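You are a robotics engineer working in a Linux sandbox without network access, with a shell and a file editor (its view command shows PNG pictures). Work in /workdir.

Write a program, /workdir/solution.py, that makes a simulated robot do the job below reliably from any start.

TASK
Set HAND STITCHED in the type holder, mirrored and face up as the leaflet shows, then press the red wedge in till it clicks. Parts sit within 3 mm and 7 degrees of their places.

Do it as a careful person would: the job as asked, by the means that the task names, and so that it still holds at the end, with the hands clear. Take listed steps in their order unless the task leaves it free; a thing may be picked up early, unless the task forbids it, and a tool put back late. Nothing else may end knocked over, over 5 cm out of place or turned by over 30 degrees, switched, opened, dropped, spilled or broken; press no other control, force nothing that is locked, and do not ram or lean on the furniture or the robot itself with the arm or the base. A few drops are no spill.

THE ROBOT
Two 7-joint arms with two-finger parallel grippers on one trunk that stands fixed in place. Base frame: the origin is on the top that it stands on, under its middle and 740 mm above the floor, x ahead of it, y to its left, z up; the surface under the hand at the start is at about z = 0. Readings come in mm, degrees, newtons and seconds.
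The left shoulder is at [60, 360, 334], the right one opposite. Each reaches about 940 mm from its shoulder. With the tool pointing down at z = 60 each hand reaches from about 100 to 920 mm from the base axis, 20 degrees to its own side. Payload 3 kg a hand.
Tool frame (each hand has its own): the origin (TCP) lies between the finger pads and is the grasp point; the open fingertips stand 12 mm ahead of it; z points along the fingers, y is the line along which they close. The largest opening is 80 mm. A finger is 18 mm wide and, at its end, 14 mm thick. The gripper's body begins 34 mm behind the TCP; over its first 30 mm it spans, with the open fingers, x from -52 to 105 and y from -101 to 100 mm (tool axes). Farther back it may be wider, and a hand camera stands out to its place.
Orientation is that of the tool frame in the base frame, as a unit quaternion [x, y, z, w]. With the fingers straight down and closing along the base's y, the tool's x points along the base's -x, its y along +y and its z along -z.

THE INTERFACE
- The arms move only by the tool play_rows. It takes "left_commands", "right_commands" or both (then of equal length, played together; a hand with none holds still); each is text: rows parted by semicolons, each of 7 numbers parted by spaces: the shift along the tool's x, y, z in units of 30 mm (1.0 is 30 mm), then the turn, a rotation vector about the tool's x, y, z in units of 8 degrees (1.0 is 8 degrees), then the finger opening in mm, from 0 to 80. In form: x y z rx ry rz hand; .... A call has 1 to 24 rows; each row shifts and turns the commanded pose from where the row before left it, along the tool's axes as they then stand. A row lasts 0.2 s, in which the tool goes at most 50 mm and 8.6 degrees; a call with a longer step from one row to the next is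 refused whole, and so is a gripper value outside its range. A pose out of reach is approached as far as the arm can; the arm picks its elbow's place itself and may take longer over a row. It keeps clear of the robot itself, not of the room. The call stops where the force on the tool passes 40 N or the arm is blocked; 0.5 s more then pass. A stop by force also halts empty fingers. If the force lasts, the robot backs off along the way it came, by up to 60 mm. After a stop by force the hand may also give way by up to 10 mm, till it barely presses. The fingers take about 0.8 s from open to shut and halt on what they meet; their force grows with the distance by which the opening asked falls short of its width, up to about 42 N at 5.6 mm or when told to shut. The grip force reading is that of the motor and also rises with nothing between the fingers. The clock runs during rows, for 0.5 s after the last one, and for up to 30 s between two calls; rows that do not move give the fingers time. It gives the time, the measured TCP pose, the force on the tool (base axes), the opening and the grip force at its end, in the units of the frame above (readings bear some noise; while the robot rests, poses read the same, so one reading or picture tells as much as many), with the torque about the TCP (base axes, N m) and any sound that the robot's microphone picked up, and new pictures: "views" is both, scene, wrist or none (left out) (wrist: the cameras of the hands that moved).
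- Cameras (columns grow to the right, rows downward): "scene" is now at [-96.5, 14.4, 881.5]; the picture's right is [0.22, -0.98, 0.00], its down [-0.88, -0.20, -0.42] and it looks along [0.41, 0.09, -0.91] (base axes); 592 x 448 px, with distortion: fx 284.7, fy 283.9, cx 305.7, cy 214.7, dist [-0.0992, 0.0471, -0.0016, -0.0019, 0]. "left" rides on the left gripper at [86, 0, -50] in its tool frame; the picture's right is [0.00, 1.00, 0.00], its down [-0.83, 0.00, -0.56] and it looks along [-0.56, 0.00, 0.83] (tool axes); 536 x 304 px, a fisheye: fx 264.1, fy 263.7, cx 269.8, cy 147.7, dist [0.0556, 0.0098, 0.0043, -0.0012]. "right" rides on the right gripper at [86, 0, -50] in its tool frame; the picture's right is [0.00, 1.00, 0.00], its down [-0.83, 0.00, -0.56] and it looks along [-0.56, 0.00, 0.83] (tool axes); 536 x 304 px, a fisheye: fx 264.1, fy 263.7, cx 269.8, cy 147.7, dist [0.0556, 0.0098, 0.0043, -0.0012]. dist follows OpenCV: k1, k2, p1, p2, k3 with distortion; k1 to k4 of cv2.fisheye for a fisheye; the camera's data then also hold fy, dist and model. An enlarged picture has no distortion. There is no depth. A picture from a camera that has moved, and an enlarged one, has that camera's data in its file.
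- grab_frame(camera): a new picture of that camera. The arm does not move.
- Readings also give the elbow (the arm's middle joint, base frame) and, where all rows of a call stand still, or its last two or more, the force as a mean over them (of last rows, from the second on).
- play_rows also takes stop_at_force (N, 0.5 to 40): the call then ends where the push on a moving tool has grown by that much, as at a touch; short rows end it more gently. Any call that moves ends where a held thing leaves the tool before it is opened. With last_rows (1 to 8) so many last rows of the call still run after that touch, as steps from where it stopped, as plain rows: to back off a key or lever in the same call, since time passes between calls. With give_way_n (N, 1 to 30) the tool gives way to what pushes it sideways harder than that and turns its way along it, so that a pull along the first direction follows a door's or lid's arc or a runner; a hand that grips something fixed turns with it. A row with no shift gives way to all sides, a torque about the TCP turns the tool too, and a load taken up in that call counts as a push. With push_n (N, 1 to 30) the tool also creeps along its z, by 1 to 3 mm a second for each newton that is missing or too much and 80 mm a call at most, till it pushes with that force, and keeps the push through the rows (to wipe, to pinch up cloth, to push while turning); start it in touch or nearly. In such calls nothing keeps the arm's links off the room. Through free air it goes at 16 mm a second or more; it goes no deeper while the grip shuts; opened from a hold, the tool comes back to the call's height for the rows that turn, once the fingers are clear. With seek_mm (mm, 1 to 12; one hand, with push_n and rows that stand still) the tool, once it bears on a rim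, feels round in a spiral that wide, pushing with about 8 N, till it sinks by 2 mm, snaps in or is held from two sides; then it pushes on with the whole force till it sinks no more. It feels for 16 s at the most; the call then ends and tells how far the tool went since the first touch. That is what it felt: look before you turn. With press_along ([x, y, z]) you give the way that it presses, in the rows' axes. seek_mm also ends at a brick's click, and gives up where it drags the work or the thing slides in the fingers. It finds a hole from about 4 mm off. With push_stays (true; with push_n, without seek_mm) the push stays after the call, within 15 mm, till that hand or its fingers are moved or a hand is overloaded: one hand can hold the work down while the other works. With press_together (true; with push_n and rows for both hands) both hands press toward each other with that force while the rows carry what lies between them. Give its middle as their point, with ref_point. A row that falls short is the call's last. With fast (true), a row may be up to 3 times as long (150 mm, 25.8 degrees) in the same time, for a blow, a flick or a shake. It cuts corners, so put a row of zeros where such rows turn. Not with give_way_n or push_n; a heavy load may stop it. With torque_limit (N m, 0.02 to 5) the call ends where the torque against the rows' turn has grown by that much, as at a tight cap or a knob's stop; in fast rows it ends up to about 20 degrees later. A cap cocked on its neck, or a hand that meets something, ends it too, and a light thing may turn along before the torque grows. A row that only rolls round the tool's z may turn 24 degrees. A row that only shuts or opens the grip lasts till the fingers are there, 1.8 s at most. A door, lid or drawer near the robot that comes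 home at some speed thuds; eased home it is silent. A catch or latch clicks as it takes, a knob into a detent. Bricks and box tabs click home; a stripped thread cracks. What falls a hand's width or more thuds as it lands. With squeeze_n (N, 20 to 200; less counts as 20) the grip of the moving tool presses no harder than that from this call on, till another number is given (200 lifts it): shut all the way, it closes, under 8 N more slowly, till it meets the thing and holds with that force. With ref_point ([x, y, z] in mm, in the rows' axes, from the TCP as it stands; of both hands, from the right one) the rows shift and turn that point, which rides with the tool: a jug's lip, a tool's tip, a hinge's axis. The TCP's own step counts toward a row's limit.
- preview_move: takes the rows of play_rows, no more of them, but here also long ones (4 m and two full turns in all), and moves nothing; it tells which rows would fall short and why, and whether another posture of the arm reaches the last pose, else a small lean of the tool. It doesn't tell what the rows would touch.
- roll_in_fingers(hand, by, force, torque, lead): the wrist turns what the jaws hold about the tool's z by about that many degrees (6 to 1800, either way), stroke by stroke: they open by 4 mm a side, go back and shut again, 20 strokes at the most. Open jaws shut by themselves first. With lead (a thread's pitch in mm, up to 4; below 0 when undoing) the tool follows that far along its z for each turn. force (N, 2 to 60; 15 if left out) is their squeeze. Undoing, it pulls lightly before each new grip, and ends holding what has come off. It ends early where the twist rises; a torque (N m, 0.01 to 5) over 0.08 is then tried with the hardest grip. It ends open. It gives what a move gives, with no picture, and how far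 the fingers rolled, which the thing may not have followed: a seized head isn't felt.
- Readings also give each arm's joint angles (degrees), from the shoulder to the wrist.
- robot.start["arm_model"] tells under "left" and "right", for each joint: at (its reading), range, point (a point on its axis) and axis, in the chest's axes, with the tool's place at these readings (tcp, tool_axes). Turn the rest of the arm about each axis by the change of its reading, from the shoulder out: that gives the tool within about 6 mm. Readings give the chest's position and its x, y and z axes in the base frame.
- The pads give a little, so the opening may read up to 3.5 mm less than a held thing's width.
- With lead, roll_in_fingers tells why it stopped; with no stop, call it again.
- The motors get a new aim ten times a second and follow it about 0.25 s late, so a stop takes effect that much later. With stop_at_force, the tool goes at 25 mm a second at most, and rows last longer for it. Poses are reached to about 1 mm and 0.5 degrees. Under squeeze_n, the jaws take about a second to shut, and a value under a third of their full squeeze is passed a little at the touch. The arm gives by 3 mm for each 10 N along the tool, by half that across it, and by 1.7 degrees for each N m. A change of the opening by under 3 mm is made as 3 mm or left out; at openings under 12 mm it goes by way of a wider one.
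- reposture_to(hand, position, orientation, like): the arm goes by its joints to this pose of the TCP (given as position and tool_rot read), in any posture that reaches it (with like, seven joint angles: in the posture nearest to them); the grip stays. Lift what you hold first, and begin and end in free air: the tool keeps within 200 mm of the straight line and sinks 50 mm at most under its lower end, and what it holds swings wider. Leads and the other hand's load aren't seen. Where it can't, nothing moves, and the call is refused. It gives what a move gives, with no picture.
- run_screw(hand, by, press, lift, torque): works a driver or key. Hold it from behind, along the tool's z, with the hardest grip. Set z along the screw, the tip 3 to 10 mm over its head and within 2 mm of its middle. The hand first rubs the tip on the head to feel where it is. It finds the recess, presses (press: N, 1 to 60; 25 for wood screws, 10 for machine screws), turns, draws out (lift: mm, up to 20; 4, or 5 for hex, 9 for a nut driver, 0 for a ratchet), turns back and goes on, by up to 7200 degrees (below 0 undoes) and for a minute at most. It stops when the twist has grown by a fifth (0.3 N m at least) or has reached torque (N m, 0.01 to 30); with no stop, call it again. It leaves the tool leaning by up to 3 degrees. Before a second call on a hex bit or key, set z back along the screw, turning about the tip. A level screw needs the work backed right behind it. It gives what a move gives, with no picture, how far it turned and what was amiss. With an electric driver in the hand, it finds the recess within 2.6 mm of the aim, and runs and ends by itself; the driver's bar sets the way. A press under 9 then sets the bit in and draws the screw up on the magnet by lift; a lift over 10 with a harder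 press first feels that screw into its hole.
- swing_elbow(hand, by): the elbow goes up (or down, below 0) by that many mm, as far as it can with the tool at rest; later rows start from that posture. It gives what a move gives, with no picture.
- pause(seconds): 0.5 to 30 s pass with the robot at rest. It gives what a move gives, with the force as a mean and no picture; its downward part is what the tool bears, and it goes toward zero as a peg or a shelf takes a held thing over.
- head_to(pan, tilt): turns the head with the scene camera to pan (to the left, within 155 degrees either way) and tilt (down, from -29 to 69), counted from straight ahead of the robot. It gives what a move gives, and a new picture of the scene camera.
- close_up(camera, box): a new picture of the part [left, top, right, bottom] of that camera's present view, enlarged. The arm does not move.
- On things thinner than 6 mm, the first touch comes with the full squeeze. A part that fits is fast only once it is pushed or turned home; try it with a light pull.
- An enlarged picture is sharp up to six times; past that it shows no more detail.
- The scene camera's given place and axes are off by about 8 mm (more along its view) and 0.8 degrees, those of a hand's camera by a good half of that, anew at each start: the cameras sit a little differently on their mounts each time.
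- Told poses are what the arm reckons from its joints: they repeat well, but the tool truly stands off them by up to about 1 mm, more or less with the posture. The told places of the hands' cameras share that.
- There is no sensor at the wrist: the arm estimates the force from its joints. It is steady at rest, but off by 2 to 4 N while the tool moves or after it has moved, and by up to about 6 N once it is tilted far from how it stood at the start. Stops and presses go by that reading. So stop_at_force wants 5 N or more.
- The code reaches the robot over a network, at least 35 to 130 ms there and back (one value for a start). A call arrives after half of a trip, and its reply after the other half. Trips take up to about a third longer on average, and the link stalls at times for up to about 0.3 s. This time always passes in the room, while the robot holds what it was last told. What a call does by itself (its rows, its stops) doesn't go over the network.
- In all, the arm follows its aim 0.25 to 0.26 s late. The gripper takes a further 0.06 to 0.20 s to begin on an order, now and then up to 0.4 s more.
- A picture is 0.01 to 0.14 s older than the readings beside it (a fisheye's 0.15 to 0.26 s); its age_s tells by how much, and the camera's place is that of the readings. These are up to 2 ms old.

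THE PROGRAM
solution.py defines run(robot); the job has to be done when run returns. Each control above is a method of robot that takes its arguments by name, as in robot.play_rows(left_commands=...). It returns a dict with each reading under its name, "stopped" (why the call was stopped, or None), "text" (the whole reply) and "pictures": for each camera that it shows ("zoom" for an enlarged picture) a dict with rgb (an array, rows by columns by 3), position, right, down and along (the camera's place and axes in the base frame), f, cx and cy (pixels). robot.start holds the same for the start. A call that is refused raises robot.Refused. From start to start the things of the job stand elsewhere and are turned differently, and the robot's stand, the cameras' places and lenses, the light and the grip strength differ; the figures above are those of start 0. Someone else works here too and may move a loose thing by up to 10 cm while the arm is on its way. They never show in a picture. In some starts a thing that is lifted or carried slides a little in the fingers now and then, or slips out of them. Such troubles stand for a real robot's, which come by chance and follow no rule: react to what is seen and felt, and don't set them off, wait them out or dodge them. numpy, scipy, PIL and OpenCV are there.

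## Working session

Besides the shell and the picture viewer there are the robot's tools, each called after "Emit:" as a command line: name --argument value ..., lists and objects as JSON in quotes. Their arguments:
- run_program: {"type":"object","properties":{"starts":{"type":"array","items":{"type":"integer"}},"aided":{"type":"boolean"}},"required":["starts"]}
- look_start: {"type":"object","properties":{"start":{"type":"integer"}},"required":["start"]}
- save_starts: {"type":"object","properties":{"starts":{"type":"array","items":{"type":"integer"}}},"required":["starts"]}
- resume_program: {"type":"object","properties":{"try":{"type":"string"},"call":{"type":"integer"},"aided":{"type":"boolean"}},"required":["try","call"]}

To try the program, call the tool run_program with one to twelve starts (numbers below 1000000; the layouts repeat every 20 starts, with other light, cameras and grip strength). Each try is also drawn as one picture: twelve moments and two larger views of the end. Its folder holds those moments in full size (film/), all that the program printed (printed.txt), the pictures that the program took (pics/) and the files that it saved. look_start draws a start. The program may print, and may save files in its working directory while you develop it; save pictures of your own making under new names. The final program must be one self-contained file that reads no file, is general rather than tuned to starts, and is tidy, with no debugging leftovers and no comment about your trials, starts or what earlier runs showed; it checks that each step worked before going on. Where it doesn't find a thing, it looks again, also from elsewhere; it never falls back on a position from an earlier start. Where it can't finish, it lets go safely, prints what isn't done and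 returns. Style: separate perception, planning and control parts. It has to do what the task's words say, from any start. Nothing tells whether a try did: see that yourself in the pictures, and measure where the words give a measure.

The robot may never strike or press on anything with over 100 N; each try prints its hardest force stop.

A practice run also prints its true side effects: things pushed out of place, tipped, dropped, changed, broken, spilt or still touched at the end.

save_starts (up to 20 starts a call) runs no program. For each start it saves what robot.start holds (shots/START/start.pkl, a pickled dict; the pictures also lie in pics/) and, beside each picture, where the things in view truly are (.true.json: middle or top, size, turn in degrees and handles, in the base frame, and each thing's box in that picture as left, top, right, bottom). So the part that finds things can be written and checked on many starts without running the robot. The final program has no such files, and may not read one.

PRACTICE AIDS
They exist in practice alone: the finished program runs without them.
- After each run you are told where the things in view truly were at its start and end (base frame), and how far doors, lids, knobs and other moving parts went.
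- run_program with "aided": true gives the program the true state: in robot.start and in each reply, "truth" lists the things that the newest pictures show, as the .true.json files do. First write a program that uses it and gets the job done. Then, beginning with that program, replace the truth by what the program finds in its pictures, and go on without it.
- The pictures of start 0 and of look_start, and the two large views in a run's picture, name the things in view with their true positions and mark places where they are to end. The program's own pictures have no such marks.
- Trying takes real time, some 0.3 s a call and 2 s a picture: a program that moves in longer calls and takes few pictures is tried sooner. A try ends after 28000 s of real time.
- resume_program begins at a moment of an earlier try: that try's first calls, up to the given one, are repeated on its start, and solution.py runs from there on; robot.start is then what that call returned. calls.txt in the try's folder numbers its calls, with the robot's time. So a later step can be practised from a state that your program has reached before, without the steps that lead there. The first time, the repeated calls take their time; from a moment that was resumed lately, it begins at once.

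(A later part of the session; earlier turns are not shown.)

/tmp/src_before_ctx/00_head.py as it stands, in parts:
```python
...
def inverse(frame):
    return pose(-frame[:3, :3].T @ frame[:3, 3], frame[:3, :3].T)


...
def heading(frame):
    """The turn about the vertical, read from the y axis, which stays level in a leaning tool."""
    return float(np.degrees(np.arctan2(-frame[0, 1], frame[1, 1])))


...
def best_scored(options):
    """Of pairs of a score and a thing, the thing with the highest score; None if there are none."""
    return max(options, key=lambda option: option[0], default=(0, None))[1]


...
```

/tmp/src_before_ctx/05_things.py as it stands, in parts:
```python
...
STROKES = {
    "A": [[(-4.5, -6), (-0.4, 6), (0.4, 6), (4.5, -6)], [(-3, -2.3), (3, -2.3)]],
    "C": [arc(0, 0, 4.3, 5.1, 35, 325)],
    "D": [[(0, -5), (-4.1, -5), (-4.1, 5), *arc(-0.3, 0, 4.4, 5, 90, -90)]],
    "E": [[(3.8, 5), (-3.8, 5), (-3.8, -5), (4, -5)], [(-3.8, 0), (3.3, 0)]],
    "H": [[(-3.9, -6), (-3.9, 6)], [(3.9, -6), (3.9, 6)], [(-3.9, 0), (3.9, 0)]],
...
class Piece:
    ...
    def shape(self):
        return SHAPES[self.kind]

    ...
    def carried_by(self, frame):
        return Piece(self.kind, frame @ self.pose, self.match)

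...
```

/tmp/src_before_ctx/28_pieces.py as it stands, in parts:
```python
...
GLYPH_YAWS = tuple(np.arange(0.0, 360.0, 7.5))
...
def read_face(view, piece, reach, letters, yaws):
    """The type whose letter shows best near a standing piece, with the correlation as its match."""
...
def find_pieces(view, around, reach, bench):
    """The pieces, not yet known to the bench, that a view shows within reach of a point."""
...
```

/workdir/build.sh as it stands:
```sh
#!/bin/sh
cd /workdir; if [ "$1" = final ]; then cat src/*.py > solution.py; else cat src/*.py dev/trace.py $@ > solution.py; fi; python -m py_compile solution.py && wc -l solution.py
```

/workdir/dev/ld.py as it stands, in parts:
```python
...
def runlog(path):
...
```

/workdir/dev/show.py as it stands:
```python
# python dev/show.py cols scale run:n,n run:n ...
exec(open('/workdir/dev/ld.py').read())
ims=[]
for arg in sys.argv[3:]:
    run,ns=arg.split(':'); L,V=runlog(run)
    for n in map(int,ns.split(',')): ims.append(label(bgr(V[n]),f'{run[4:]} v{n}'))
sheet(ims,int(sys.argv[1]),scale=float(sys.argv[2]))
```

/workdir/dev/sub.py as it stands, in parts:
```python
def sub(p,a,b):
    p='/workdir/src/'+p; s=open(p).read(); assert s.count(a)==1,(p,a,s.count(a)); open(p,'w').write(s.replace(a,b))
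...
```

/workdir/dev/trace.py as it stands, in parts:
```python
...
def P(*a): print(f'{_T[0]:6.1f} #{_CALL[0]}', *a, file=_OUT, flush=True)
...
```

View /workdir/v.png

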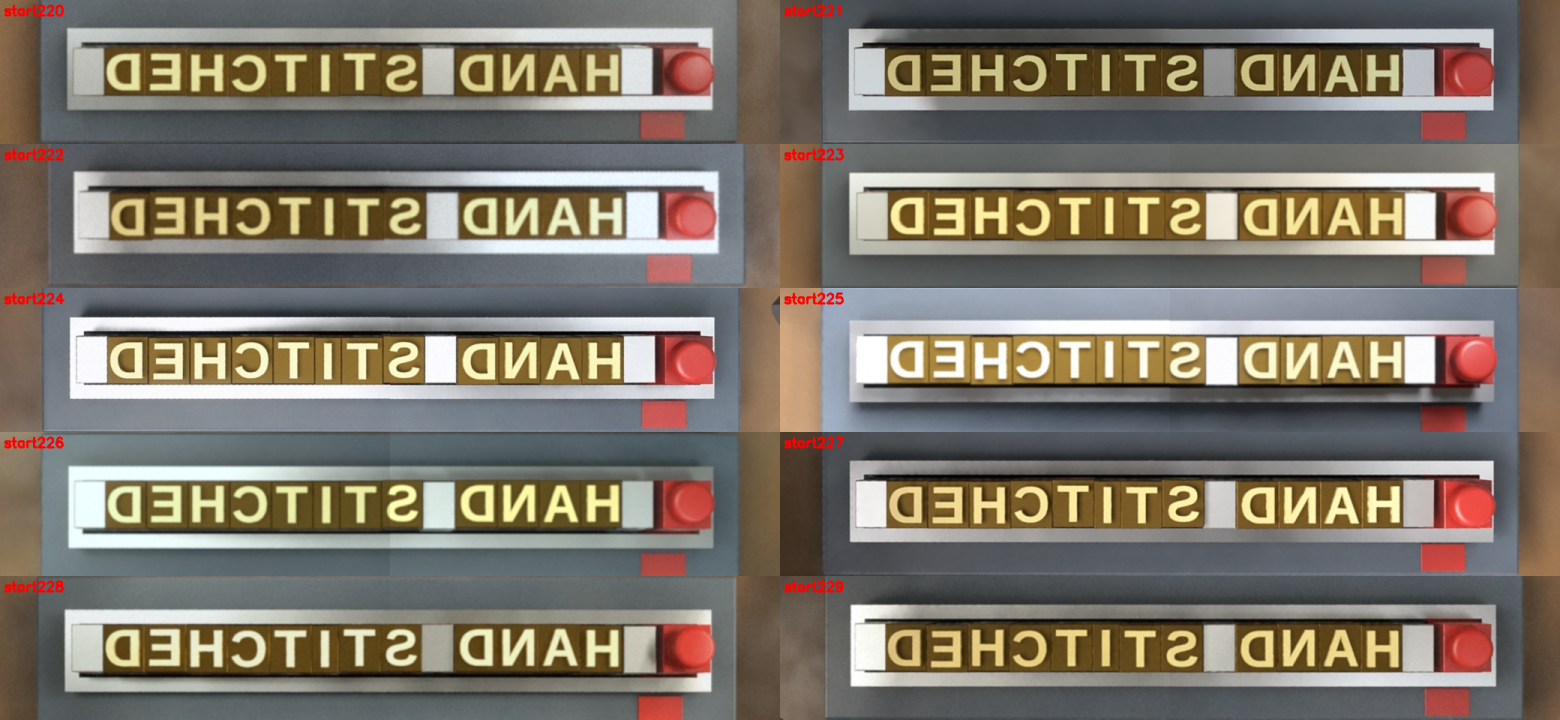

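```bash
cd /workdir && grep -v "   move\|PREVIEW" runs/031_start221/out.txt | awk '$1>255 && $1<1010' | grep -v "locate.*None\|swing_elbow\|reposture" | cut -c1-330 | head -70; python dev/show.py 4 0.7 031_start220:17 031_start222:60 031_start229:60 031_start225:56
```

```text
 262.5 #169    find_set v43 6 nominal -21.5 => <I [-22.   -0.   26.7] h0.0 z[ 0.  0. 10.] m0.93> (0.0s)
 262.5 #169 PLAN 7 Carry(2.27 right <T [234.  383.6  15.8] h-90.5 z[ 0.  0. 10.] m0.92> [[234.  383.6  27. ] h179.5 l-0.0] -> [[310. 220.  22.] h119.5 l-0.0] False) (0.9s)
 267.1 #172    find_again v44 <T [234.  383.6  15.8] h-90.5 z[ 0.  0. 10.] m0.92> => <T [233.5 384.5  15.8] h-90.5 z[ 0.  0. 10.] m0.85> (0.0s)
 267.1 #172    find_pieces v44  => () (0.0s)
 276.3 #178 TROUBLE a piece slipped out of the fingers
 298.8 #197    spot_holder (v45, v46, v47, v48, v49)  => [[306.  97.   0.] h162.0 l0.0] (0.7s)
 298.8 #197    spot_trays (v45, v46, v47, v48, v49)  => ([[282. 382.   0.] h-0.0 l0.0], [[ 294. -104.    0.] h-0.0 l0.0]) (1.7s)
 308.8 #202    fit_holder (v50, v51) [[306.  97.   0.] h162.0 l0.0] => ([[309.7  95.9   0. ] h161.0 l0.0], 0.64) (0.2s)
 308.8 #202    find_set v50 0 nominal -101.5 => <_ [-101.8    0.    25.9] h-0.0 z[ 0.  0. 10.] m0.85> (0.0s)
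 308.8 #202    find_set v50 1 nominal -89.0 => <D [-88.5   0.   26.7] h0.0 z[ 0.  0. 10.] m0.96> (0.0s)
 308.8 #202    find_set v50 2 nominal -75.0 => <E [-74.5   0.   26.7] h0.0 z[ 0.  0. 10.] m0.96> (0.0s)
 308.8 #202    find_set v50 3 nominal -61.0 => <H [-60.5   0.   26.7] h0.0 z[ 0.  0. 10.] m0.96> (0.0s)
 308.8 #202    find_set v50 4 nominal -47.0 => <C [-46.5   0.   26.7] h0.0 z[ 0.  0. 10.] m0.90> (0.0s)
 308.8 #202    find_set v50 5 nominal -33.0 => <T [-33.    0.5  26.7] h0.0 z[ 0.  0. 10.] m0.95> (0.0s)
 308.8 #202    find_set v50 6 nominal -21.5 => <I [-21.5   0.   26.7] h0.0 z[ 0.  0. 10.] m0.96> (0.0s)
 318.0 #207    find_pieces v52  => (<T [250.6 339.3  15.8] h-105.5 z[ 0.  0. 10.] m0.93>, <A [283.1 333.8  15.8] h-84.7 z[ 0.  0. 10.] m0.91>, <P [283.4 383.3  15.8] h-94.5 z[ 0.  0. 10.] m0.95>, <I [232.9 336.6  15.8] h-87.3 z[ 0.  0. 10.] m0.71>, <H [333.4 432.7  15.8] h95.6 z[ 0.  0. 10.] m0.90>, <D [234.1 433.3  15.8] h-88.2
 330.1 #212    find_pieces v53  => (<L [ 294.  -104.6   15.8] h-86.8 z[ 0.  0. 10.] m0.90>, <S [244.4 -54.9  15.8] h-87.6 z[ 0.  0. 10.] m0.88>, <# [ 252.8 -119.1   13. ] h-56.8 z[-10.   0.   0.] m0.86>) (3.5s)
 350.9 #224    locate (v54, v55, v56) red [ 252.8 -119.1   23. ] => <# [ 251.9 -119.6   11.8] h-58.1 z[-10.   -0.   -0.1] m0.89> (2.7s)
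 364.2 #230    find_pieces v57  => () (0.9s)
 366.6 #233    find_pieces v58  => () (0.6s)
 377.1 #237    find_pieces v59  => () (0.0s)
 384.4 #242    find_pieces v60  => () (0.6s)
 392.9 #246    find_pieces v61  => () (0.1s)
 401.4 #251    find_pieces v62  => () (0.2s)
 401.4 #275 TROUBLE the right arm finds no way
 411.8 #280    find_pieces v63  => () (1.1s)
 418.8 #285    find_pieces v64  => (<_ [196.  306.6  14.9] h0.7 z[ 0.  0. 10.] m0.38>) (0.1s)
 427.9 #290    find_pieces v65  => () (0.1s)
 435.5 #295    find_pieces v66  => () (0.1s)
 443.0 #300    find_pieces v67  => () (0.1s)
 450.4 #305    find_pieces v68  => () (0.1s)
 456.8 #310    find_pieces v69  => () (0.1s)
 465.1 #316    find_pieces v70  => () (0.0s)
 472.0 #321    find_pieces v71  => () (0.1s)
 481.3 #327    find_pieces v72  => () (0.0s)
 488.2 #332    find_pieces v73  => () (0.0s)
 494.8 #337    find_pieces v74  => () (0.5s)
 502.9 #342    find_pieces v75  => () (2.5s)
 513.3 #348    find_pieces v76  => (<_ [34.6 18.6  5.5] h88.8 z[-10.   0.   0.] m0.35>, <_ [40.3 -6.8  5.5] h112.4 z[-10.   0.   0.] m0.23>, <_ [38.8  3.7  5.5] h113.9 z[-10.   0.   0.] m0.22>, <_ [ 41.8 -17.3   5.5] h99.8 z[-10.   0.   0.] m0.29>) (1.0s)
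 521.4 #353    find_pieces v77  => () (0.1s)
 528.4 #358    find_pieces v78  => () (0.0s)
 535.6 #363    find_pieces v79  => () (0.0s)
 542.9 #368    find_pieces v80  => () (0.0s)
 550.1 #373    find_pieces v81  => () (0.0s)
 557.3 #378    find_pieces v82  => () (0.0s)
 564.2 #382    find_pieces v83  => (<? [ 296.5 -296.3    7. ] h5.6 z[-10.   0.   0.] m0.27>, <? [ 315.2 -307.7    7.9] h176.4 z[-0. 10.  0.] m0.23>) (0.9s)
 572.1 #387    find_pieces v84  => () (0.8s)
 580.0 #392    find_pieces v85  => () (0.1s)
 587.8 #397    find_pieces v86  => () (0.0s)
 595.9 #402    find_pieces v87  => () (0.0s)
 604.2 #407    find_pieces v88  => () (0.2s)
 604.2 #408 TROUBLE the left arm finds no way
 604.2 #409 TROUBLE the left arm finds no way
 611.7 #414    find_pieces v89  => () (0.1s)
 616.9 #419    find_pieces v90  => (<_ [ 465.8 -551.3    5.5] h-1.9 z[-10.   0.   0.] m0.22>, <_ [ 449.4 -547.     5.5] h0.9 z[-10.   0.   0.] m0.24>) (0.8s)
 819.5 #532 PLAN 7 Carry(3.57 right <T [250.6 339.3  15.8] h-105.5 z[ 0.  0. 10.] m0.93> [[255.4 338.   27. ] h164.5 l-0.0] -> [[254.8 218.7  22. ] h164.5 l-0.0] False) (0.7s)
 827.0 #535    find_again v124 <T [250.6 339.3  15.8] h-105.5 z[ 0.  0. 10.] m0.93> => <T [250.  339.3  15.8] h-105.2 z[ 0.  0. 10.] m0.85> (0.0s)
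 827.0 #535    find_pieces v124  => () (0.0s)
 850.1 #549    find_pieces v125  => (<T [251.4 220.   10.7] h-105.8 z[ 0.  0. 10.] m0.84>) (0.2s)
 850.1 #549 PLAN 7 Carry(0.50 right <T [251.4 220.   10.7] h-105.8 z[ 0.  0. 10.] m0.84> [[250.7 217.4  23. ] h74.2 l-0.0] -> [[316.6  93.5  39. ] h-19.0 l-0.0] True) (0.1s)
 857.7 #554    find_again v126 <T [251.4 220.   10.7] h-105.8 z[ 0.  0. 10.] m0.84> => <T [251.2 219.7  10.7] h-105.2 z[ 0.  0. 10.] m0.84> (0.0s)
 857.7 #554    find_pieces v126  => () (0.3s)
 864.5 #557 TROUBLE a piece slipped out of the fingers
 886.8 #576    spot_holder (v127, v128, v129, v130, v131)  => [[309.  94.   0.] h162.0 l0.0] (0.7s)
 886.8 #576    spot_trays (v127, v128, v129, v130, v131)  => ([[282. 382.   0.] h-0.0 l0.0], [[ 291. -104.    0.] h-0.0 l0.0]) (1.6s)
 896.1 #581    fit_holder (v132, v133) [[309.  94.   0.] h162.0 l0.0] => ([[310.6  95.6   0. ] h161.0 l0.0], 0.59) (0.2s)
 896.1 #581    find_set v132 0 nominal -101.5 => <_ [-100.8    0.    25.9] h-0.0 z[ 0.  0. 10.] m0.95> (0.0s)
 896.1 #581    find_set v132 1 nominal -89.0 => <D [-88.    0.   26.7] h0.0 z[ 0.  0. 10.] m0.96> (0.0s)
 896.1 #581    find_set v132 2 nominal -75.0 => <E [-74.    0.   26.7] h0.0 z[ 0.  0. 10.] m0.96> (0.0s)
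 896.1 #581    find_set v132 3 nominal -61.0 => <H [-60.    0.   26.7] h0.0 z[ 0.  0. 10.] m0.97> (0.0s)
```

View /workdir/v.png

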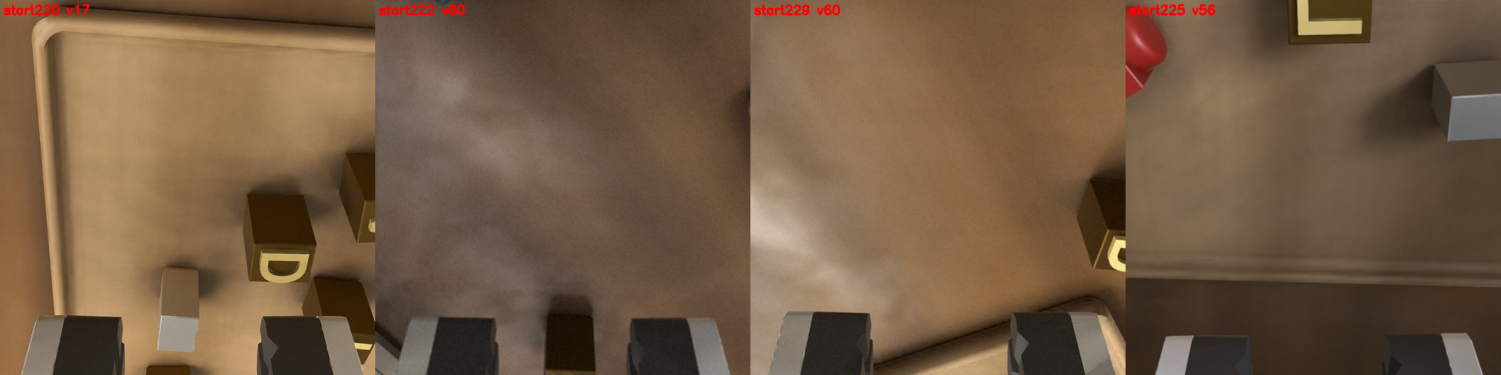

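```bash
cd /workdir && cat src/28_pieces.py src/38_bench.py; python dev/show.py 2 1.3 031_start221:52 031_start221:124
```

```text
# ======================================================================================
# Perception: the pieces
# ======================================================================================

PIXEL = 0.5  # mm per pixel of a piece's close map
FACE_MARGIN = (1.2, 0.8)  # left out round a face, where other things may show
GLYPH_YAWS = tuple(np.arange(0.0, 360.0, 7.5))
LYING = (turn(y=90), turn(y=90) @ turn(z=90))
FACE_DOWN = turn(x=180)
KINDS = {"brass": (UNREAD, "I"), "steel": (SPACER,), "red": (WEDGE,)}  # the blocks that differ in shape


def square_map(reach, pixel):
    steps = np.arange(-reach, reach + pixel / 2, pixel)
    return grid(steps, steps, [0.0])[:, :, 0]


def metal_maps(view, points):
    """How much each point looks like brass, steel and red paint; nan where it is hidden."""
    hues = sample(view.hues, view.project(points))
    shown = in_sight(view, points)
    red, blue = hues[..., 0], hues[..., 1]
    wooden = shown & (red - blue > 0.2)
    ground_red, ground_blue = np.median(hues[wooden], axis=0)[:2] if wooden.sum() > 50 else (0.25, -0.3)
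    warmth = (red - blue) / (ground_red - ground_blue)
    maps = {
        "brass": np.clip((ground_blue - blue - 0.12) / 0.15, 0, 1) * (red < 0.75),
        "steel": np.clip((0.72 - warmth) / 0.3, 0, 1),
        "red": np.clip((red + blue - 0.25) / 0.3, 0, 1) * (red > 0.45),
    }
    return {metal: np.where(shown, values, np.nan).astype(np.float32) for metal, values in maps.items()}


def glyph(letter):
    """The mirrored letter on its type's face, at 10 pixels per mm round pixel (120, 120)."""
    canvas = np.zeros((241, 241), np.float32)
    cv2.polylines(canvas, [np.int32(np.multiply(line, [-10, 10]) + 120) for line in STROKES[letter]], False, 1.0, 23)
    canvas[:60] = canvas[181:] = 0
    return canvas


def glyph_edges(letter, eye):
    """Points and directions on the outline that the raised letter shows to an eye, in its type's frame."""
    outlines, _ = cv2.findContours(np.uint8(glyph(letter)), cv2.RETR_LIST, cv2.CHAIN_APPROX_NONE)
    face = SHAPES[letter].half[2]
    rings = [np.insert((outline[::14, 0] - 120) / 10, 2, face, axis=1) for outline in outlines]
    points, directions = along_segments([pair for ring in rings for pair in loop(ring)], 2.0)
    far_side = (np.cross(UP, directions) * (eye - points)).sum(1) < 0
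    return points + RELIEF * np.outer(far_side, UP), directions


@lru_cache(maxsize=None)
def glyph_bank(letters, yaws):
    """Each mirrored letter at each yaw as a unit pattern, its face's mask, and the shadings to be ignored.

    Broad shadings help to tell letters apart; where only one letter is sought, they count as glare.
    """
    patterns, masks, shadings = [], [], []
    for letter in letters:
        canvas = cv2.GaussianBlur(glyph(letter), (0, 0), 5)
        for yaw in yaws:
            local = apply(turn(z=-yaw), square_map(10.0, PIXEL))[..., :2]
            mask = (np.abs(local) < SHAPES[letter].half[:2] - FACE_MARGIN).all(-1).ravel()
            x, y = local.reshape(-1, 2).T
            terms = [mask, mask * x, mask * y, mask * y**2] if len(letters) == 1 else [mask]
            smooth = np.linalg.qr(np.array(terms, float).T)[0]
            values = mask * sample(canvas, local * 10 + 120).ravel()
            patterns.append(unit(values - smooth @ (values @ smooth)))
            masks.append(mask)
            shadings.append(smooth.T)
    return np.float32(patterns), np.float32(masks), np.float32(np.stack(shadings, 1))


def read_face(view, piece, reach, letters, yaws):
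    """The type whose letter shows best near a standing piece, with the correlation as its match."""
    patterns, masks, shadings = glyph_bank(letters, yaws)
    points = apply(piece.pose, square_map(10.0 + reach, PIXEL) + UP * (piece.shape.half[2] + 0.7 * RELIEF))
    shades = cv2.GaussianBlur(sample(view.tones, view.project(points))[..., 1], (0, 0), 0.6)
    windows = np.lib.stride_tricks.sliding_window_view(shades - shades.mean(), (41, 41)).reshape(-1, 41 * 41)
    spread = windows**2 @ masks.T - sum((windows @ shading.T) ** 2 for shading in shadings)
    scores = windows @ patterns.T / np.sqrt(spread + 0.2)
    spot, pattern = np.unravel_index(scores.argmax(), scores.shape)
    letter, yaw = divmod(pattern, len(yaws))
    step = shift(*square_map(reach, PIXEL).reshape(-1, 3)[spot]) @ turn(z=yaws[yaw])
    return Piece(letters[letter], piece.pose @ step, float(scores.max()))


def silhouette(piece, eye, middle, reach, pixel):
    """The part of a level map that the piece's own colour covers; steel sides only mirror the ground."""
    parts = [apply(piece.pose, part) for part in piece.shape.parts]
    if piece.shape.metal == "steel":
        parts = [parts[0][parts[0][:, 2] > parts[0][:, 2].max() - 1.9]]
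    mask = np.zeros((round(2 * reach / pixel) + 1,) * 2, np.uint8)
    for part in parts:
        flat = eye + (part - eye) * (middle[2] - eye[2]) / (part[:, 2:] - eye[2])
        corners = np.int32(((flat - middle)[:, 1::-1] + reach) / pixel * 16)
        cv2.fillConvexPoly(mask, cv2.convexHull(corners), 1, shift=4)
    return mask.astype(np.float32)


def by_outline(view, metal, middle, level):
    """For each way in which a piece of that metal can rest, the pose whose outline suits best."""
    colour = metal_maps(view, middle + square_map(38.0, PIXEL))[metal]
    if metal == "brass":
        colour = np.maximum(colour, ndimage.grey_closing(np.nan_to_num(colour), size=(9, 9)))
    colour = np.nan_to_num(colour - 0.5)
    found = []
    for kind in KINDS[metal]:
        for rest in (np.eye(4), *LYING[:1 if kind == WEDGE else 2], FACE_DOWN):
            options = []
            for yaw in range(0, 360 if kind == WEDGE and rest is LYING[0] else 180, 10):
                piece = Piece(kind, shift(*middle) @ turn(z=yaw) @ rest).resting(level)
                mask = silhouette(piece, view.camera[:3, 3], middle, 28.0, PIXEL)
                gain = cv2.matchTemplate(colour, mask, cv2.TM_CCORR)
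                step = square_map(10.0, PIXEL).reshape(-1, 3)[gain.argmax()]
                step *= (view.camera[2, 3] - piece.place[2]) / (view.camera[2, 3] - middle[2])
                options.append((gain.max() * PIXEL**2, Piece(kind, shift(*step) @ piece.pose, gain.max() / mask.sum())))
            found.append(max(options, key=lambda option: option[0]))
    return found


def shown_edges(view, piece, boxes):
    points, directions, normals = piece.shape.edges
    eye = apply(inverse(piece.pose), view.camera[:3, 3])
    toward = unit(eye - points)
    facing = (normals * toward[:, None]).sum(2) > 0.05
    faint = facing.all(1) & ((normals[:, 0] * normals[:, 1]).sum(1) > 0.7) & (piece.shape.metal != "steel")
    shown = facing.any(1) & ~faint & in_sight(view, apply(piece.pose, points), boxes)
    height, radius = piece.shape.knob
    if piece.kind in STROKES:
        height, radius = RELIEF, 6.0
    if height:
        raised = (piece.pose @ shift(z=piece.shape.half[2]), (-radius, -radius, 0), (radius, radius, height))
        shown &= ~hidden(view.camera[:3, 3], apply(piece.pose, points), [raised])
    if piece.kind in STROKES and toward[0, 2] > 0.15:
        letter, strokes = glyph_edges(piece.kind, eye)
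        points, directions = np.vstack([points, letter]), np.vstack([directions, strokes])
        shown = np.concatenate([shown, in_sight(view, apply(piece.pose, letter), boxes)])
    return points[shown], directions[shown]


def fit_resting(view, piece, boxes=()):
    """The piece, moved on its level to where its edges are seen, with the share of them found."""
    points, directions = shown_edges(view, piece, boxes)
    if len(points) < 25:
        return Piece(piece.kind, piece.pose, 0.0)

    def moved(step):
        return piece.moved(shift(step[0], step[1]) @ turn(z=step[2])).pose

    step, (matches,) = fit_edges([(view, points, directions)], lambda step: [(moved(step), view.camera)],
                                 (1.5, 1.5, 6.0), (1.6, 1.0, 0.6))
    return Piece(piece.kind, moved(step), float(matches.mean()))


def identify(view, metal, middle, level, boxes):
    """The piece resting on that level that best suits a patch of that metal's colour, or None."""
    outlines = by_outline(view, metal, middle, level)
    top = max(gain for gain, _ in outlines)
    if top < 35.0:
        return None
    if metal == "brass":
        stand = best_scored((gain, piece) for gain, piece in outlines if piece.upright)
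        read = read_face(view, stand, 6.0, "".join(STROKES), GLYPH_YAWS)
        found = fit_resting(view, read, boxes)
        if read.match > 0.66 and found.match > 0.45:
            return found
    fits = []
    for gain, piece in outlines:
        if gain > 0.75 * top and piece.match > 0.25 and not (metal == "brass" and piece.upright):
            fit = fit_resting(view, piece, boxes)
            fits.append((fit.match + 1.5 * gain / top + 0.04 * fit.upright, fit))
    return best_scored(fits)


def find_pieces(view, around, reach, bench):
    """The pieces, not yet known to the bench, that a view shows within reach of a point."""
    middle, eye = np.array([*around[:2], 14.0]), view.camera[:3, 3]
    points = middle + square_map(reach + 30.0, 1.0)
    on_plate = eye + (points - eye) * (PLATE[2] - eye[2]) / (middle[2] - eye[2])
    alike = {"brass": False, "red": within(bench.holder @ MARK, on_plate, 10.0, 7.0),
             "steel": within(bench.holder, on_plate, PLATE[0] + 5.0, PLATE[1] + 5.0)}
    pieces, covered = [], np.zeros(points.shape[:2], np.float32)

    def cover(piece):
        mask = silhouette(piece, eye, middle, reach + 30.0, 1.0)
        np.maximum(covered, cv2.dilate(mask, np.ones((5, 5))), out=covered)

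    for piece in bench.row + bench.loose:
        cover(piece)
    for metal, colour in sorted(metal_maps(view, points).items()):
        colour = np.nan_to_num(colour) * (1 - covered) * (1 - alike[metal])
        labels, _ = ndimage.label(ndimage.binary_opening(colour > 0.5, iterations=2))
        colour[ndimage.binary_dilation((np.bincount(labels.ravel()) > 2600)[labels] & (labels > 0), iterations=6)] = 0
        tried = np.linalg.norm(points - middle, axis=2) > reach * 1.42
        for _ in range(40):
            strength = cv2.GaussianBlur(colour * (1 - covered), (0, 0), 4.0) * ~tried
            if strength.max() < 0.3:
                break
            spot = points.reshape(-1, 3)[strength.argmax()]
            tried |= np.linalg.norm(points - spot, axis=2) < 10.0
            level, boxes = bench.level_at(spot), bench.boxes() + [other.box for other in pieces]
            piece = None if level is None else identify(view, metal, spot, level, boxes)
            if piece is None or not in_sight(view, piece.corners).all():
                continue
            if not bench.is_free(piece.place):
                piece = Piece(KINDS[metal][0], shift(*spot), min(piece.match, 0.5)).resting(level)
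            if all(np.linalg.norm(piece.place - other.place) > 8.0 for other in pieces):
                pieces.append(piece)
                cover(piece)
    return pieces


# ======================================================================================
# Planning: what is known, and what the arms can reach
# ======================================================================================


@dataclass
class Bench:
    """What is known to be on the table. The first count pieces of the line are set."""

    holder: np.ndarray
    trays: list
    clutter: np.ndarray
    loose: list = field(default_factory=list)
    count: int = 0

    @property
    def row(self):
        return [line_piece(index).carried_by(self.holder) for index in range(self.count)]

    def level_at(self, point):
        """The height of what a piece would rest on there, or None on clutter."""
        if within(self.holder, point, *PLATE[:2]):
            return PLATE[2]
        if any(within(tray, point, TRAY_HALF, TRAY_HALF) for tray in self.trays):
            return TRAY_FLOOR
        cell = np.clip(np.round((point - TABLE[0, 0])[:2] / CELL).astype(int), 0, np.array(self.clutter.shape) - 1)
        return None if self.clutter[tuple(cell)] > 0 else 0.0

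    def boxes(self, without=None):
        """Everything that may hide a piece from view."""
        return holder_boxes(self.holder) + [piece.box for piece in self.row + self.loose if piece is not without]

    def is_free(self, points):
        """Whether a further piece could have its middle at these points."""
        free = points[..., 2] > np.where(within(self.holder, points, *PLATE[:2]), PLATE[2], 0.0) + 2.0
        for piece in self.row + self.loose:
            free &= (np.abs(apply(inverse(piece.pose), points)) > piece.shape.half + 2.5).any(-1)
        return free

    def is_plain(self, piece):
        """Whether one view is enough for a piece: it is clearly seen to stand, and not on any step."""
        if piece.match < 0.65 or not piece.upright or within(self.holder, piece.place, PLATE[0] + 6, PLATE[1] + 6):
            return False
        inside = [within(tray, piece.place, TRAY_HALF - 12, TRAY_HALF - 12) for tray in self.trays]
        near = [within(tray, piece.place, TRAY_HALF + 8, TRAY_HALF + 8) for tray in self.trays]
        return inside == near

    def candidates(self, kind):
        """The loose pieces of that kind, or else those that may turn out to be."""
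        known = [piece for piece in self.loose if piece.kind == kind]
        unread = [piece for piece in self.loose if piece.shape.metal == "brass" and not piece.upright]
        return known or (unread if SHAPES[kind].metal == "brass" else [])

    def missing(self):
        """The metals of those pieces, still to be set, that have not been seen."""
        lack = Counter(LINE[self.count:]) - Counter(piece.kind for piece in self.loose)
        metals = Counter(SHAPES[kind].metal for kind in lack.elements())
        return set(metals - Counter(piece.shape.metal for piece in self.loose if piece.kind == UNREAD))


def box_surface(low, high, spacing):
    axes = [np.linspace(first, last, int(np.ceil((last - first) / spacing)) + 1) for first, last in zip(low, high)]
    points = grid(*axes).reshape(-1, 3)
    return points[((points == low) | (points == high)).any(1)]


# The gripper's body, its rear box, the camera and the wrist, in the tool's frame.
HAND_BOXES = (
    ((-22, -104, -56), (22, 104, -33)), ((-34, -104, -105), (34, 104, -56)), ((-56, -55, -88), (-22, 55, -46)),
    ((66, -24, -64), (97, 24, -47)), ((30, -24, -105), (112, 24, -63)), ((-48, -48, -250), (48, 48, -105)),
)


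@lru_cache(maxsize=None)
def hand_points(opening):
    """Points all over the hand, in the tool's frame."""
    fingers = [apply(frame, box_surface(low, high, 4.0 if high[2] > 0 else 7.0))
               for frame, low, high in finger_boxes(np.eye(4), opening)]
    return np.vstack(fingers + [box_surface(low, high, 11.0 if high[2] > -100 else 30.0) for low, high in HAND_BOXES])


class Terrain:
    """Height maps of the table in 1 mm cells: of the work itself, and of the roughly known rest.

    Of each there is a close map (near, rough) and one with room to spare (wide, roomy).
    """

    CORNER, SIZE = np.array([-30.0, -620.0]), (780, 1400)
    ROOM = ((20.0, -515.0), (690.0, 760.0))  # the hands keep within this

    def __init__(self, bench, bases, without=None):
        heights = np.zeros(self.SIZE, np.float32)
        solids = [apply(tray, rectangle(half, half, top)) for tray in bench.trays
                  for half, top in ((TRAY_HALF + 1, TRAY_RIM), (TRAY_HALF - 6, TRAY_FLOOR))]
        solids += [apply(bench.holder, rectangle(*part)) for part in (PLATE, RIM_OUTSIDE)]
        solids += [piece.corners for piece in bench.row + bench.loose if piece is not without]
        for corners in solids:
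            outline = cv2.convexHull(np.int32((corners[:, :2] - self.CORNER)[:, ::-1] * 16))
            cv2.fillConvexPoly(heights, outline, float(corners[:, 2].max()), shift=4)
        self.near, self.wide = self.grown(heights, 1), self.grown(heights, 4)
        self.rough = self.surroundings(bench.clutter, bases, 95)
        self.roomy = self.surroundings(self.grown(bench.clutter, 3), bases, 101)

    def surroundings(self, clutter, bases, base_radius):
        heights = np.full(self.SIZE, 900.0, np.float32)
        low, high = self.cells(np.array(self.ROOM)).T
        heights[low[0]:high[0], low[1]:high[1]] = 0.0
        clutter = np.kron(clutter, np.ones((int(CELL),) * 2, np.float32))
        x, y = self.cells(TABLE[0, 0] - CELL / 2)
        part = heights[x:x + clutter.shape[0], y:y + clutter.shape[1]]
        np.maximum(part, clutter, out=part)
        for base in bases:
            cv2.circle(heights, self.cells(base)[::-1].tolist(), base_radius, 480.0, -1)
        return np.where(heights > 0, heights, -100.0)

    @staticmethod
    def grown(heights, cells):
        return cv2.dilate(heights, cv2.getStructuringElement(cv2.MORPH_ELLIPSE, (2 * cells + 1,) * 2))

    def cells(self, points):
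        cells = np.clip(np.round(points[..., :2] - self.CORNER).astype(int), 0, np.array(self.SIZE) - 1)
        return np.moveaxis(cells, -1, 0)

    def clearances(self, tools, points):
        """For each map (near, wide, rough, roomy) and each tool pose, how high the points stay over it."""
        tools = np.array(tools)
        placed = points @ tools[:, :3, :3].transpose(0, 2, 1) + tools[:, None, :3, 3]
        cells = tuple(self.cells(placed))
        maps = self.near, self.wide, self.rough, self.roomy
        return np.array([(placed[..., 2] - heights[cells]).min(1) for heights in maps])
```

View /workdir/v.png

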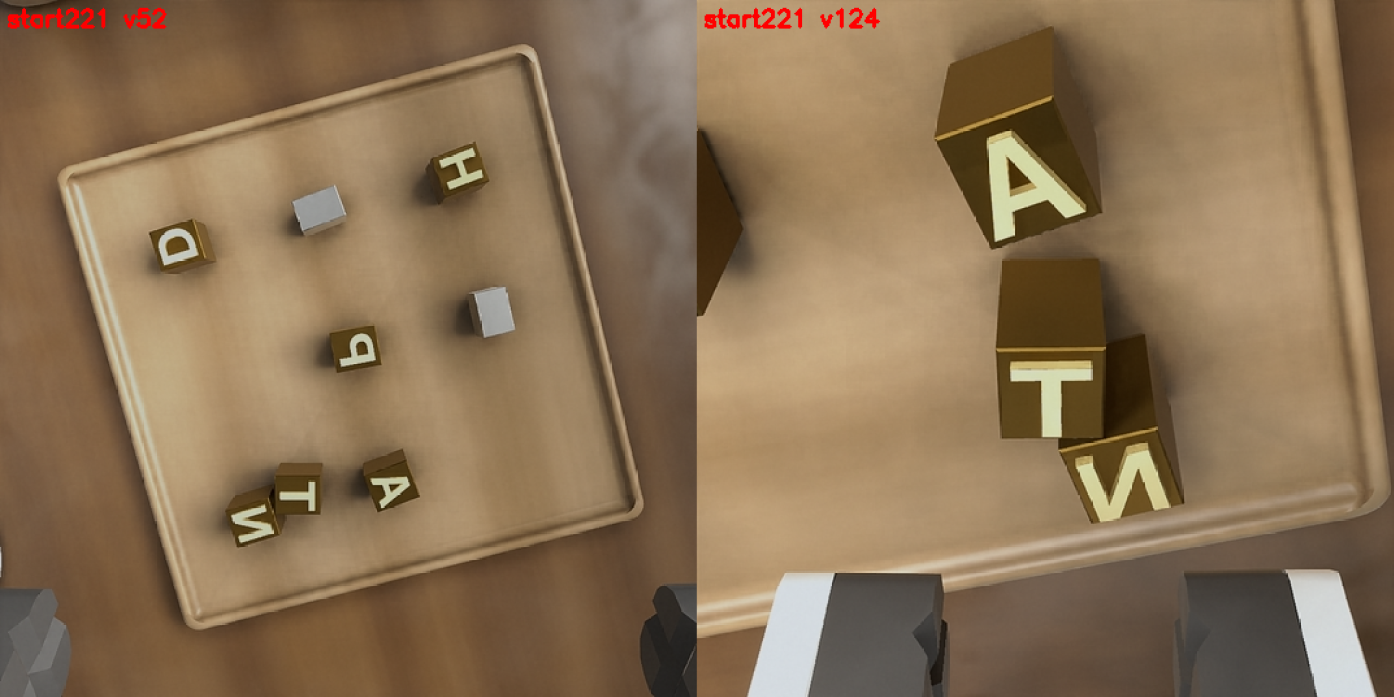

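```bash
cd /workdir && cat src/29_fallen.py | sed -n 1,80p && cat > dev/t_id.py <<'EOF'
# replays find_pieces on logged runs and reports changes; also tests a rival-letter check in find_again / find_set
exec(open('/workdir/dev/ld.py').read())
from multiprocessing import Pool
ALL="".join(STROKES)
def one(r):
    L,V=runlog(r); out=[]; riv=[]
    for n,a,res in L:
        if n=='find_pieces' and any(p.shape.metal=='brass' for p in res):
            new=find_pieces(*a)
            f=lambda ps:sorted((p.kind,p.upright) for p in ps if p.match>.5)
            if f(new)!=f(res): out.append((r,a[0].n,[(p.kind,round(p.match,2)) for p in res],[(p.kind,round(p.match,2)) for p in new]))
        if n in('find_again','find_set') and res is not None and res.kind in STROKES and res.upright:
            p=res if n=='find_again' else res.carried_by(a[1])
            own=read_face(a[0],p,1.5,p.kind+p.kind,(0.0,)); best=read_face(a[0],p,4.5,ALL,(0.,90.,180.,270.))
            riv.append((r,n,a[0].n,p.kind,best.kind,round(own.match,2),round(best.match,2),round(heading(inverse(p.pose)@best.pose))))
    return out,riv
rs=[r.split('/')[-1] for p in sys.argv[1:] for r in sorted(glob.glob(f'/workdir/runs/{p}*'))]
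with Pool(2) as P: R=P.map(one,rs)
for o,_ in R:
    for x in o: print(x)
riv=sum((r for _,r in R),[]); print(len(riv))
for x in riv:
    if x[3]!=x[4] or (x[7] and x[3] not in 'HIN'): print(x)
EOF
python - <<'EOF'
exec(open('dev/sub.py').read())
sub('28_pieces.py','''        stand = best_scored((gain, piece) for gain, piece in outlines if piece.upright)
        read = read_face(view, stand, 6.0, "".join(STROKES), GLYPH_YAWS)
''','''        read = best_scored((gain, piece) for gain, piece in outlines if piece.upright)
        for reach in (6.0, 5.0):  # beside another type, the first reading may catch only a part of the letter
            read = read_face(view, read, reach, "".join(STROKES), GLYPH_YAWS)
''')
EOF
time python dev/t_id.py 031 029
```

```text
# ======================================================================================
# Perception: a fallen piece, in any pose, from close views from several sides
# ======================================================================================

CUBE = 21  # half the side of a piece's edge pattern, in cells of 1 mm
ROAM = 18  # how far from the given point a fallen piece is sought


@lru_cache(maxsize=None)
def attitudes():
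    """Evenly spread turns of a block, leaving out those that give the same outline."""
    turns = Rotation.random(20000, random_state=0).as_matrix()
    return turns[(turns[:, 2, 2] > 0) & (turns[:, 2, 1] > 0)]


def attitude_support(view, shape, middle, offsets, boxes):
    """How much picture edge lies under a block's edges, for each attitude and each offset from the middle."""
    centre, scale = view.project(middle), view.scale(middle)
    span = CUBE + 2 * ROAM
    pixels = centre + scale * square_map(span, 1.0)[..., :2]
    grain = sample(cv2.GaussianBlur(view.grain, (0, 0), 0.6 * scale), pixels)
    grain[hidden(view.camera[:3, 3], view.on_level(pixels, middle[2] + 5.0), boxes)] = 0.0
    points, directions, normals = (part[::2] for part in shape.edges)
    eyes = (view.camera[:3, 3] - middle) @ attitudes()
    shown = (np.einsum("pfk,ak->apf", normals, unit(eyes)) > 0.1).any(2)
    ends = [view.project(middle + end @ attitudes().transpose(0, 2, 1)) for end in (points, points + 0.1 * directions)]
    cells = np.clip(np.round((ends[0] - centre) / scale).astype(int) + CUBE, 0, 2 * CUBE)
    patterns = np.zeros((len(eyes), 2 * CUBE + 1, 2 * CUBE + 1, 2), np.float32)
    patterns[np.nonzero(shown)[0], cells[shown][:, 0], cells[shown][:, 1]] = doubled((ends[1] - ends[0])[shown])
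    windows = np.lib.stride_tricks.sliding_window_view(grain, patterns.shape[1:])[:, :, 0]
    steps = np.round((view.project(middle + offsets) - centre) / scale).astype(int)
    used, index = np.unique(np.clip(steps + 2 * ROAM, 0, 4 * ROAM), axis=0, return_inverse=True)
    support = patterns.reshape(len(eyes), -1) @ windows[used[:, 0], used[:, 1]].reshape(len(used), -1).T
    return support[:, index.ravel()]


def fit_free(views, piece, boxes):
    """The piece, moved in any way to where its edges are seen, with the share of them found."""
    for reaches in ((2.0, 1.3), (0.9, 0.6)):
        sightings = [(view, *shown_edges(view, piece, boxes)) for view in views]
        if min(len(points) for _, points, _ in sightings) < 10:
            return Piece(piece.kind, piece.pose, 0.0)

        def arrange(step):
            cameras = [view.camera @ shift(*slip) for view, slip in zip(views, step[6:].reshape(-1, 2))]
            return [(nudged(piece.pose, step[:6]), camera) for camera in cameras]

        step, matches = fit_edges(sightings, arrange, (3.0,) * 3 + (10.0,) * 3 + (0.4,) * 2 * len(views), reaches)
        piece = Piece(piece.kind, nudged(piece.pose, step[:6]), float(np.concatenate(matches).mean()))
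    return piece


def locate(views, metal, middle, bench):
    """The piece of that metal near a point, other than the known ones, or None."""
    steps = np.arange(-ROAM, ROAM + 0.1, 1.5)
    offsets = grid(steps, steps, steps).reshape(-1, 3)
    offsets = offsets[(np.linalg.norm(offsets[:, :2], axis=1) <= ROAM) & bench.is_free(middle + offsets)]
    boxes, fits = bench.boxes(), []
    for kind in KINDS[metal] if len(offsets) else ():
        support = sum(attitude_support(view, SHAPES[kind], middle, offsets, boxes) for view in views)
        best, scores = support.argmax(1), support.max(1)
        for _ in range(4):
            axes, offset = attitudes()[scores.argmax()], offsets[best[scores.argmax()]]
            found = fit_free(views, Piece(kind, pose(middle + offset, axes)), boxes)
            fits += [found, fit_free(views, Piece(kind, found.pose @ FACE_DOWN), boxes)]
            scores[np.abs((attitudes() * axes).sum(1)).min(1) > 0.95] = -np.inf
    fits = [fit for fit in fits if fit.match > 0.7 and bench.is_free(fit.place)]
    found = best_scored((fit.match - 0.12 * (fit.kind == "I"), fit) for fit in fits)
    if found and metal == "brass" and abs(found.pose[2, 2]) > 0.9:
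        stand = found if found.pose[2, 2] > 0 else Piece(found.kind, found.pose @ FACE_DOWN)
        reads = [read_face(view, stand, 1.5, "".join(STROKES), (0.0, 180.0)) for view in views]
        read = max(reads, key=lambda read: read.match)
        return read if read.match > 0.66 else found
    return found
('031_start221', 52, [('T', 0.93), ('A', 0.91), ('P', 0.95), ('I', 0.71), ('H', 0.9), ('D', 0.93), ('_', 0.86), ('_', 0.83), ('_', 0.1)], [('T', 0.93), ('A', 0.91), ('P', 0.95), ('N', 0.91), ('H', 0.9), ('D', 0.93), ('_', 0.86), ('_', 0.83), ('_', 0.1)])
814
('031_start221', 'find_set', 23, 'D', 'I', 0.76, 0.79, 0)
('031_start226', 'find_set', 63, 'D', 'I', 0.81, 0.82, 0)
real	1m45.272s
user	3m25.117s
sys	0m2.368s
```

```bash
cd /workdir && ./build.sh
```

```text
2197 solution.py
```

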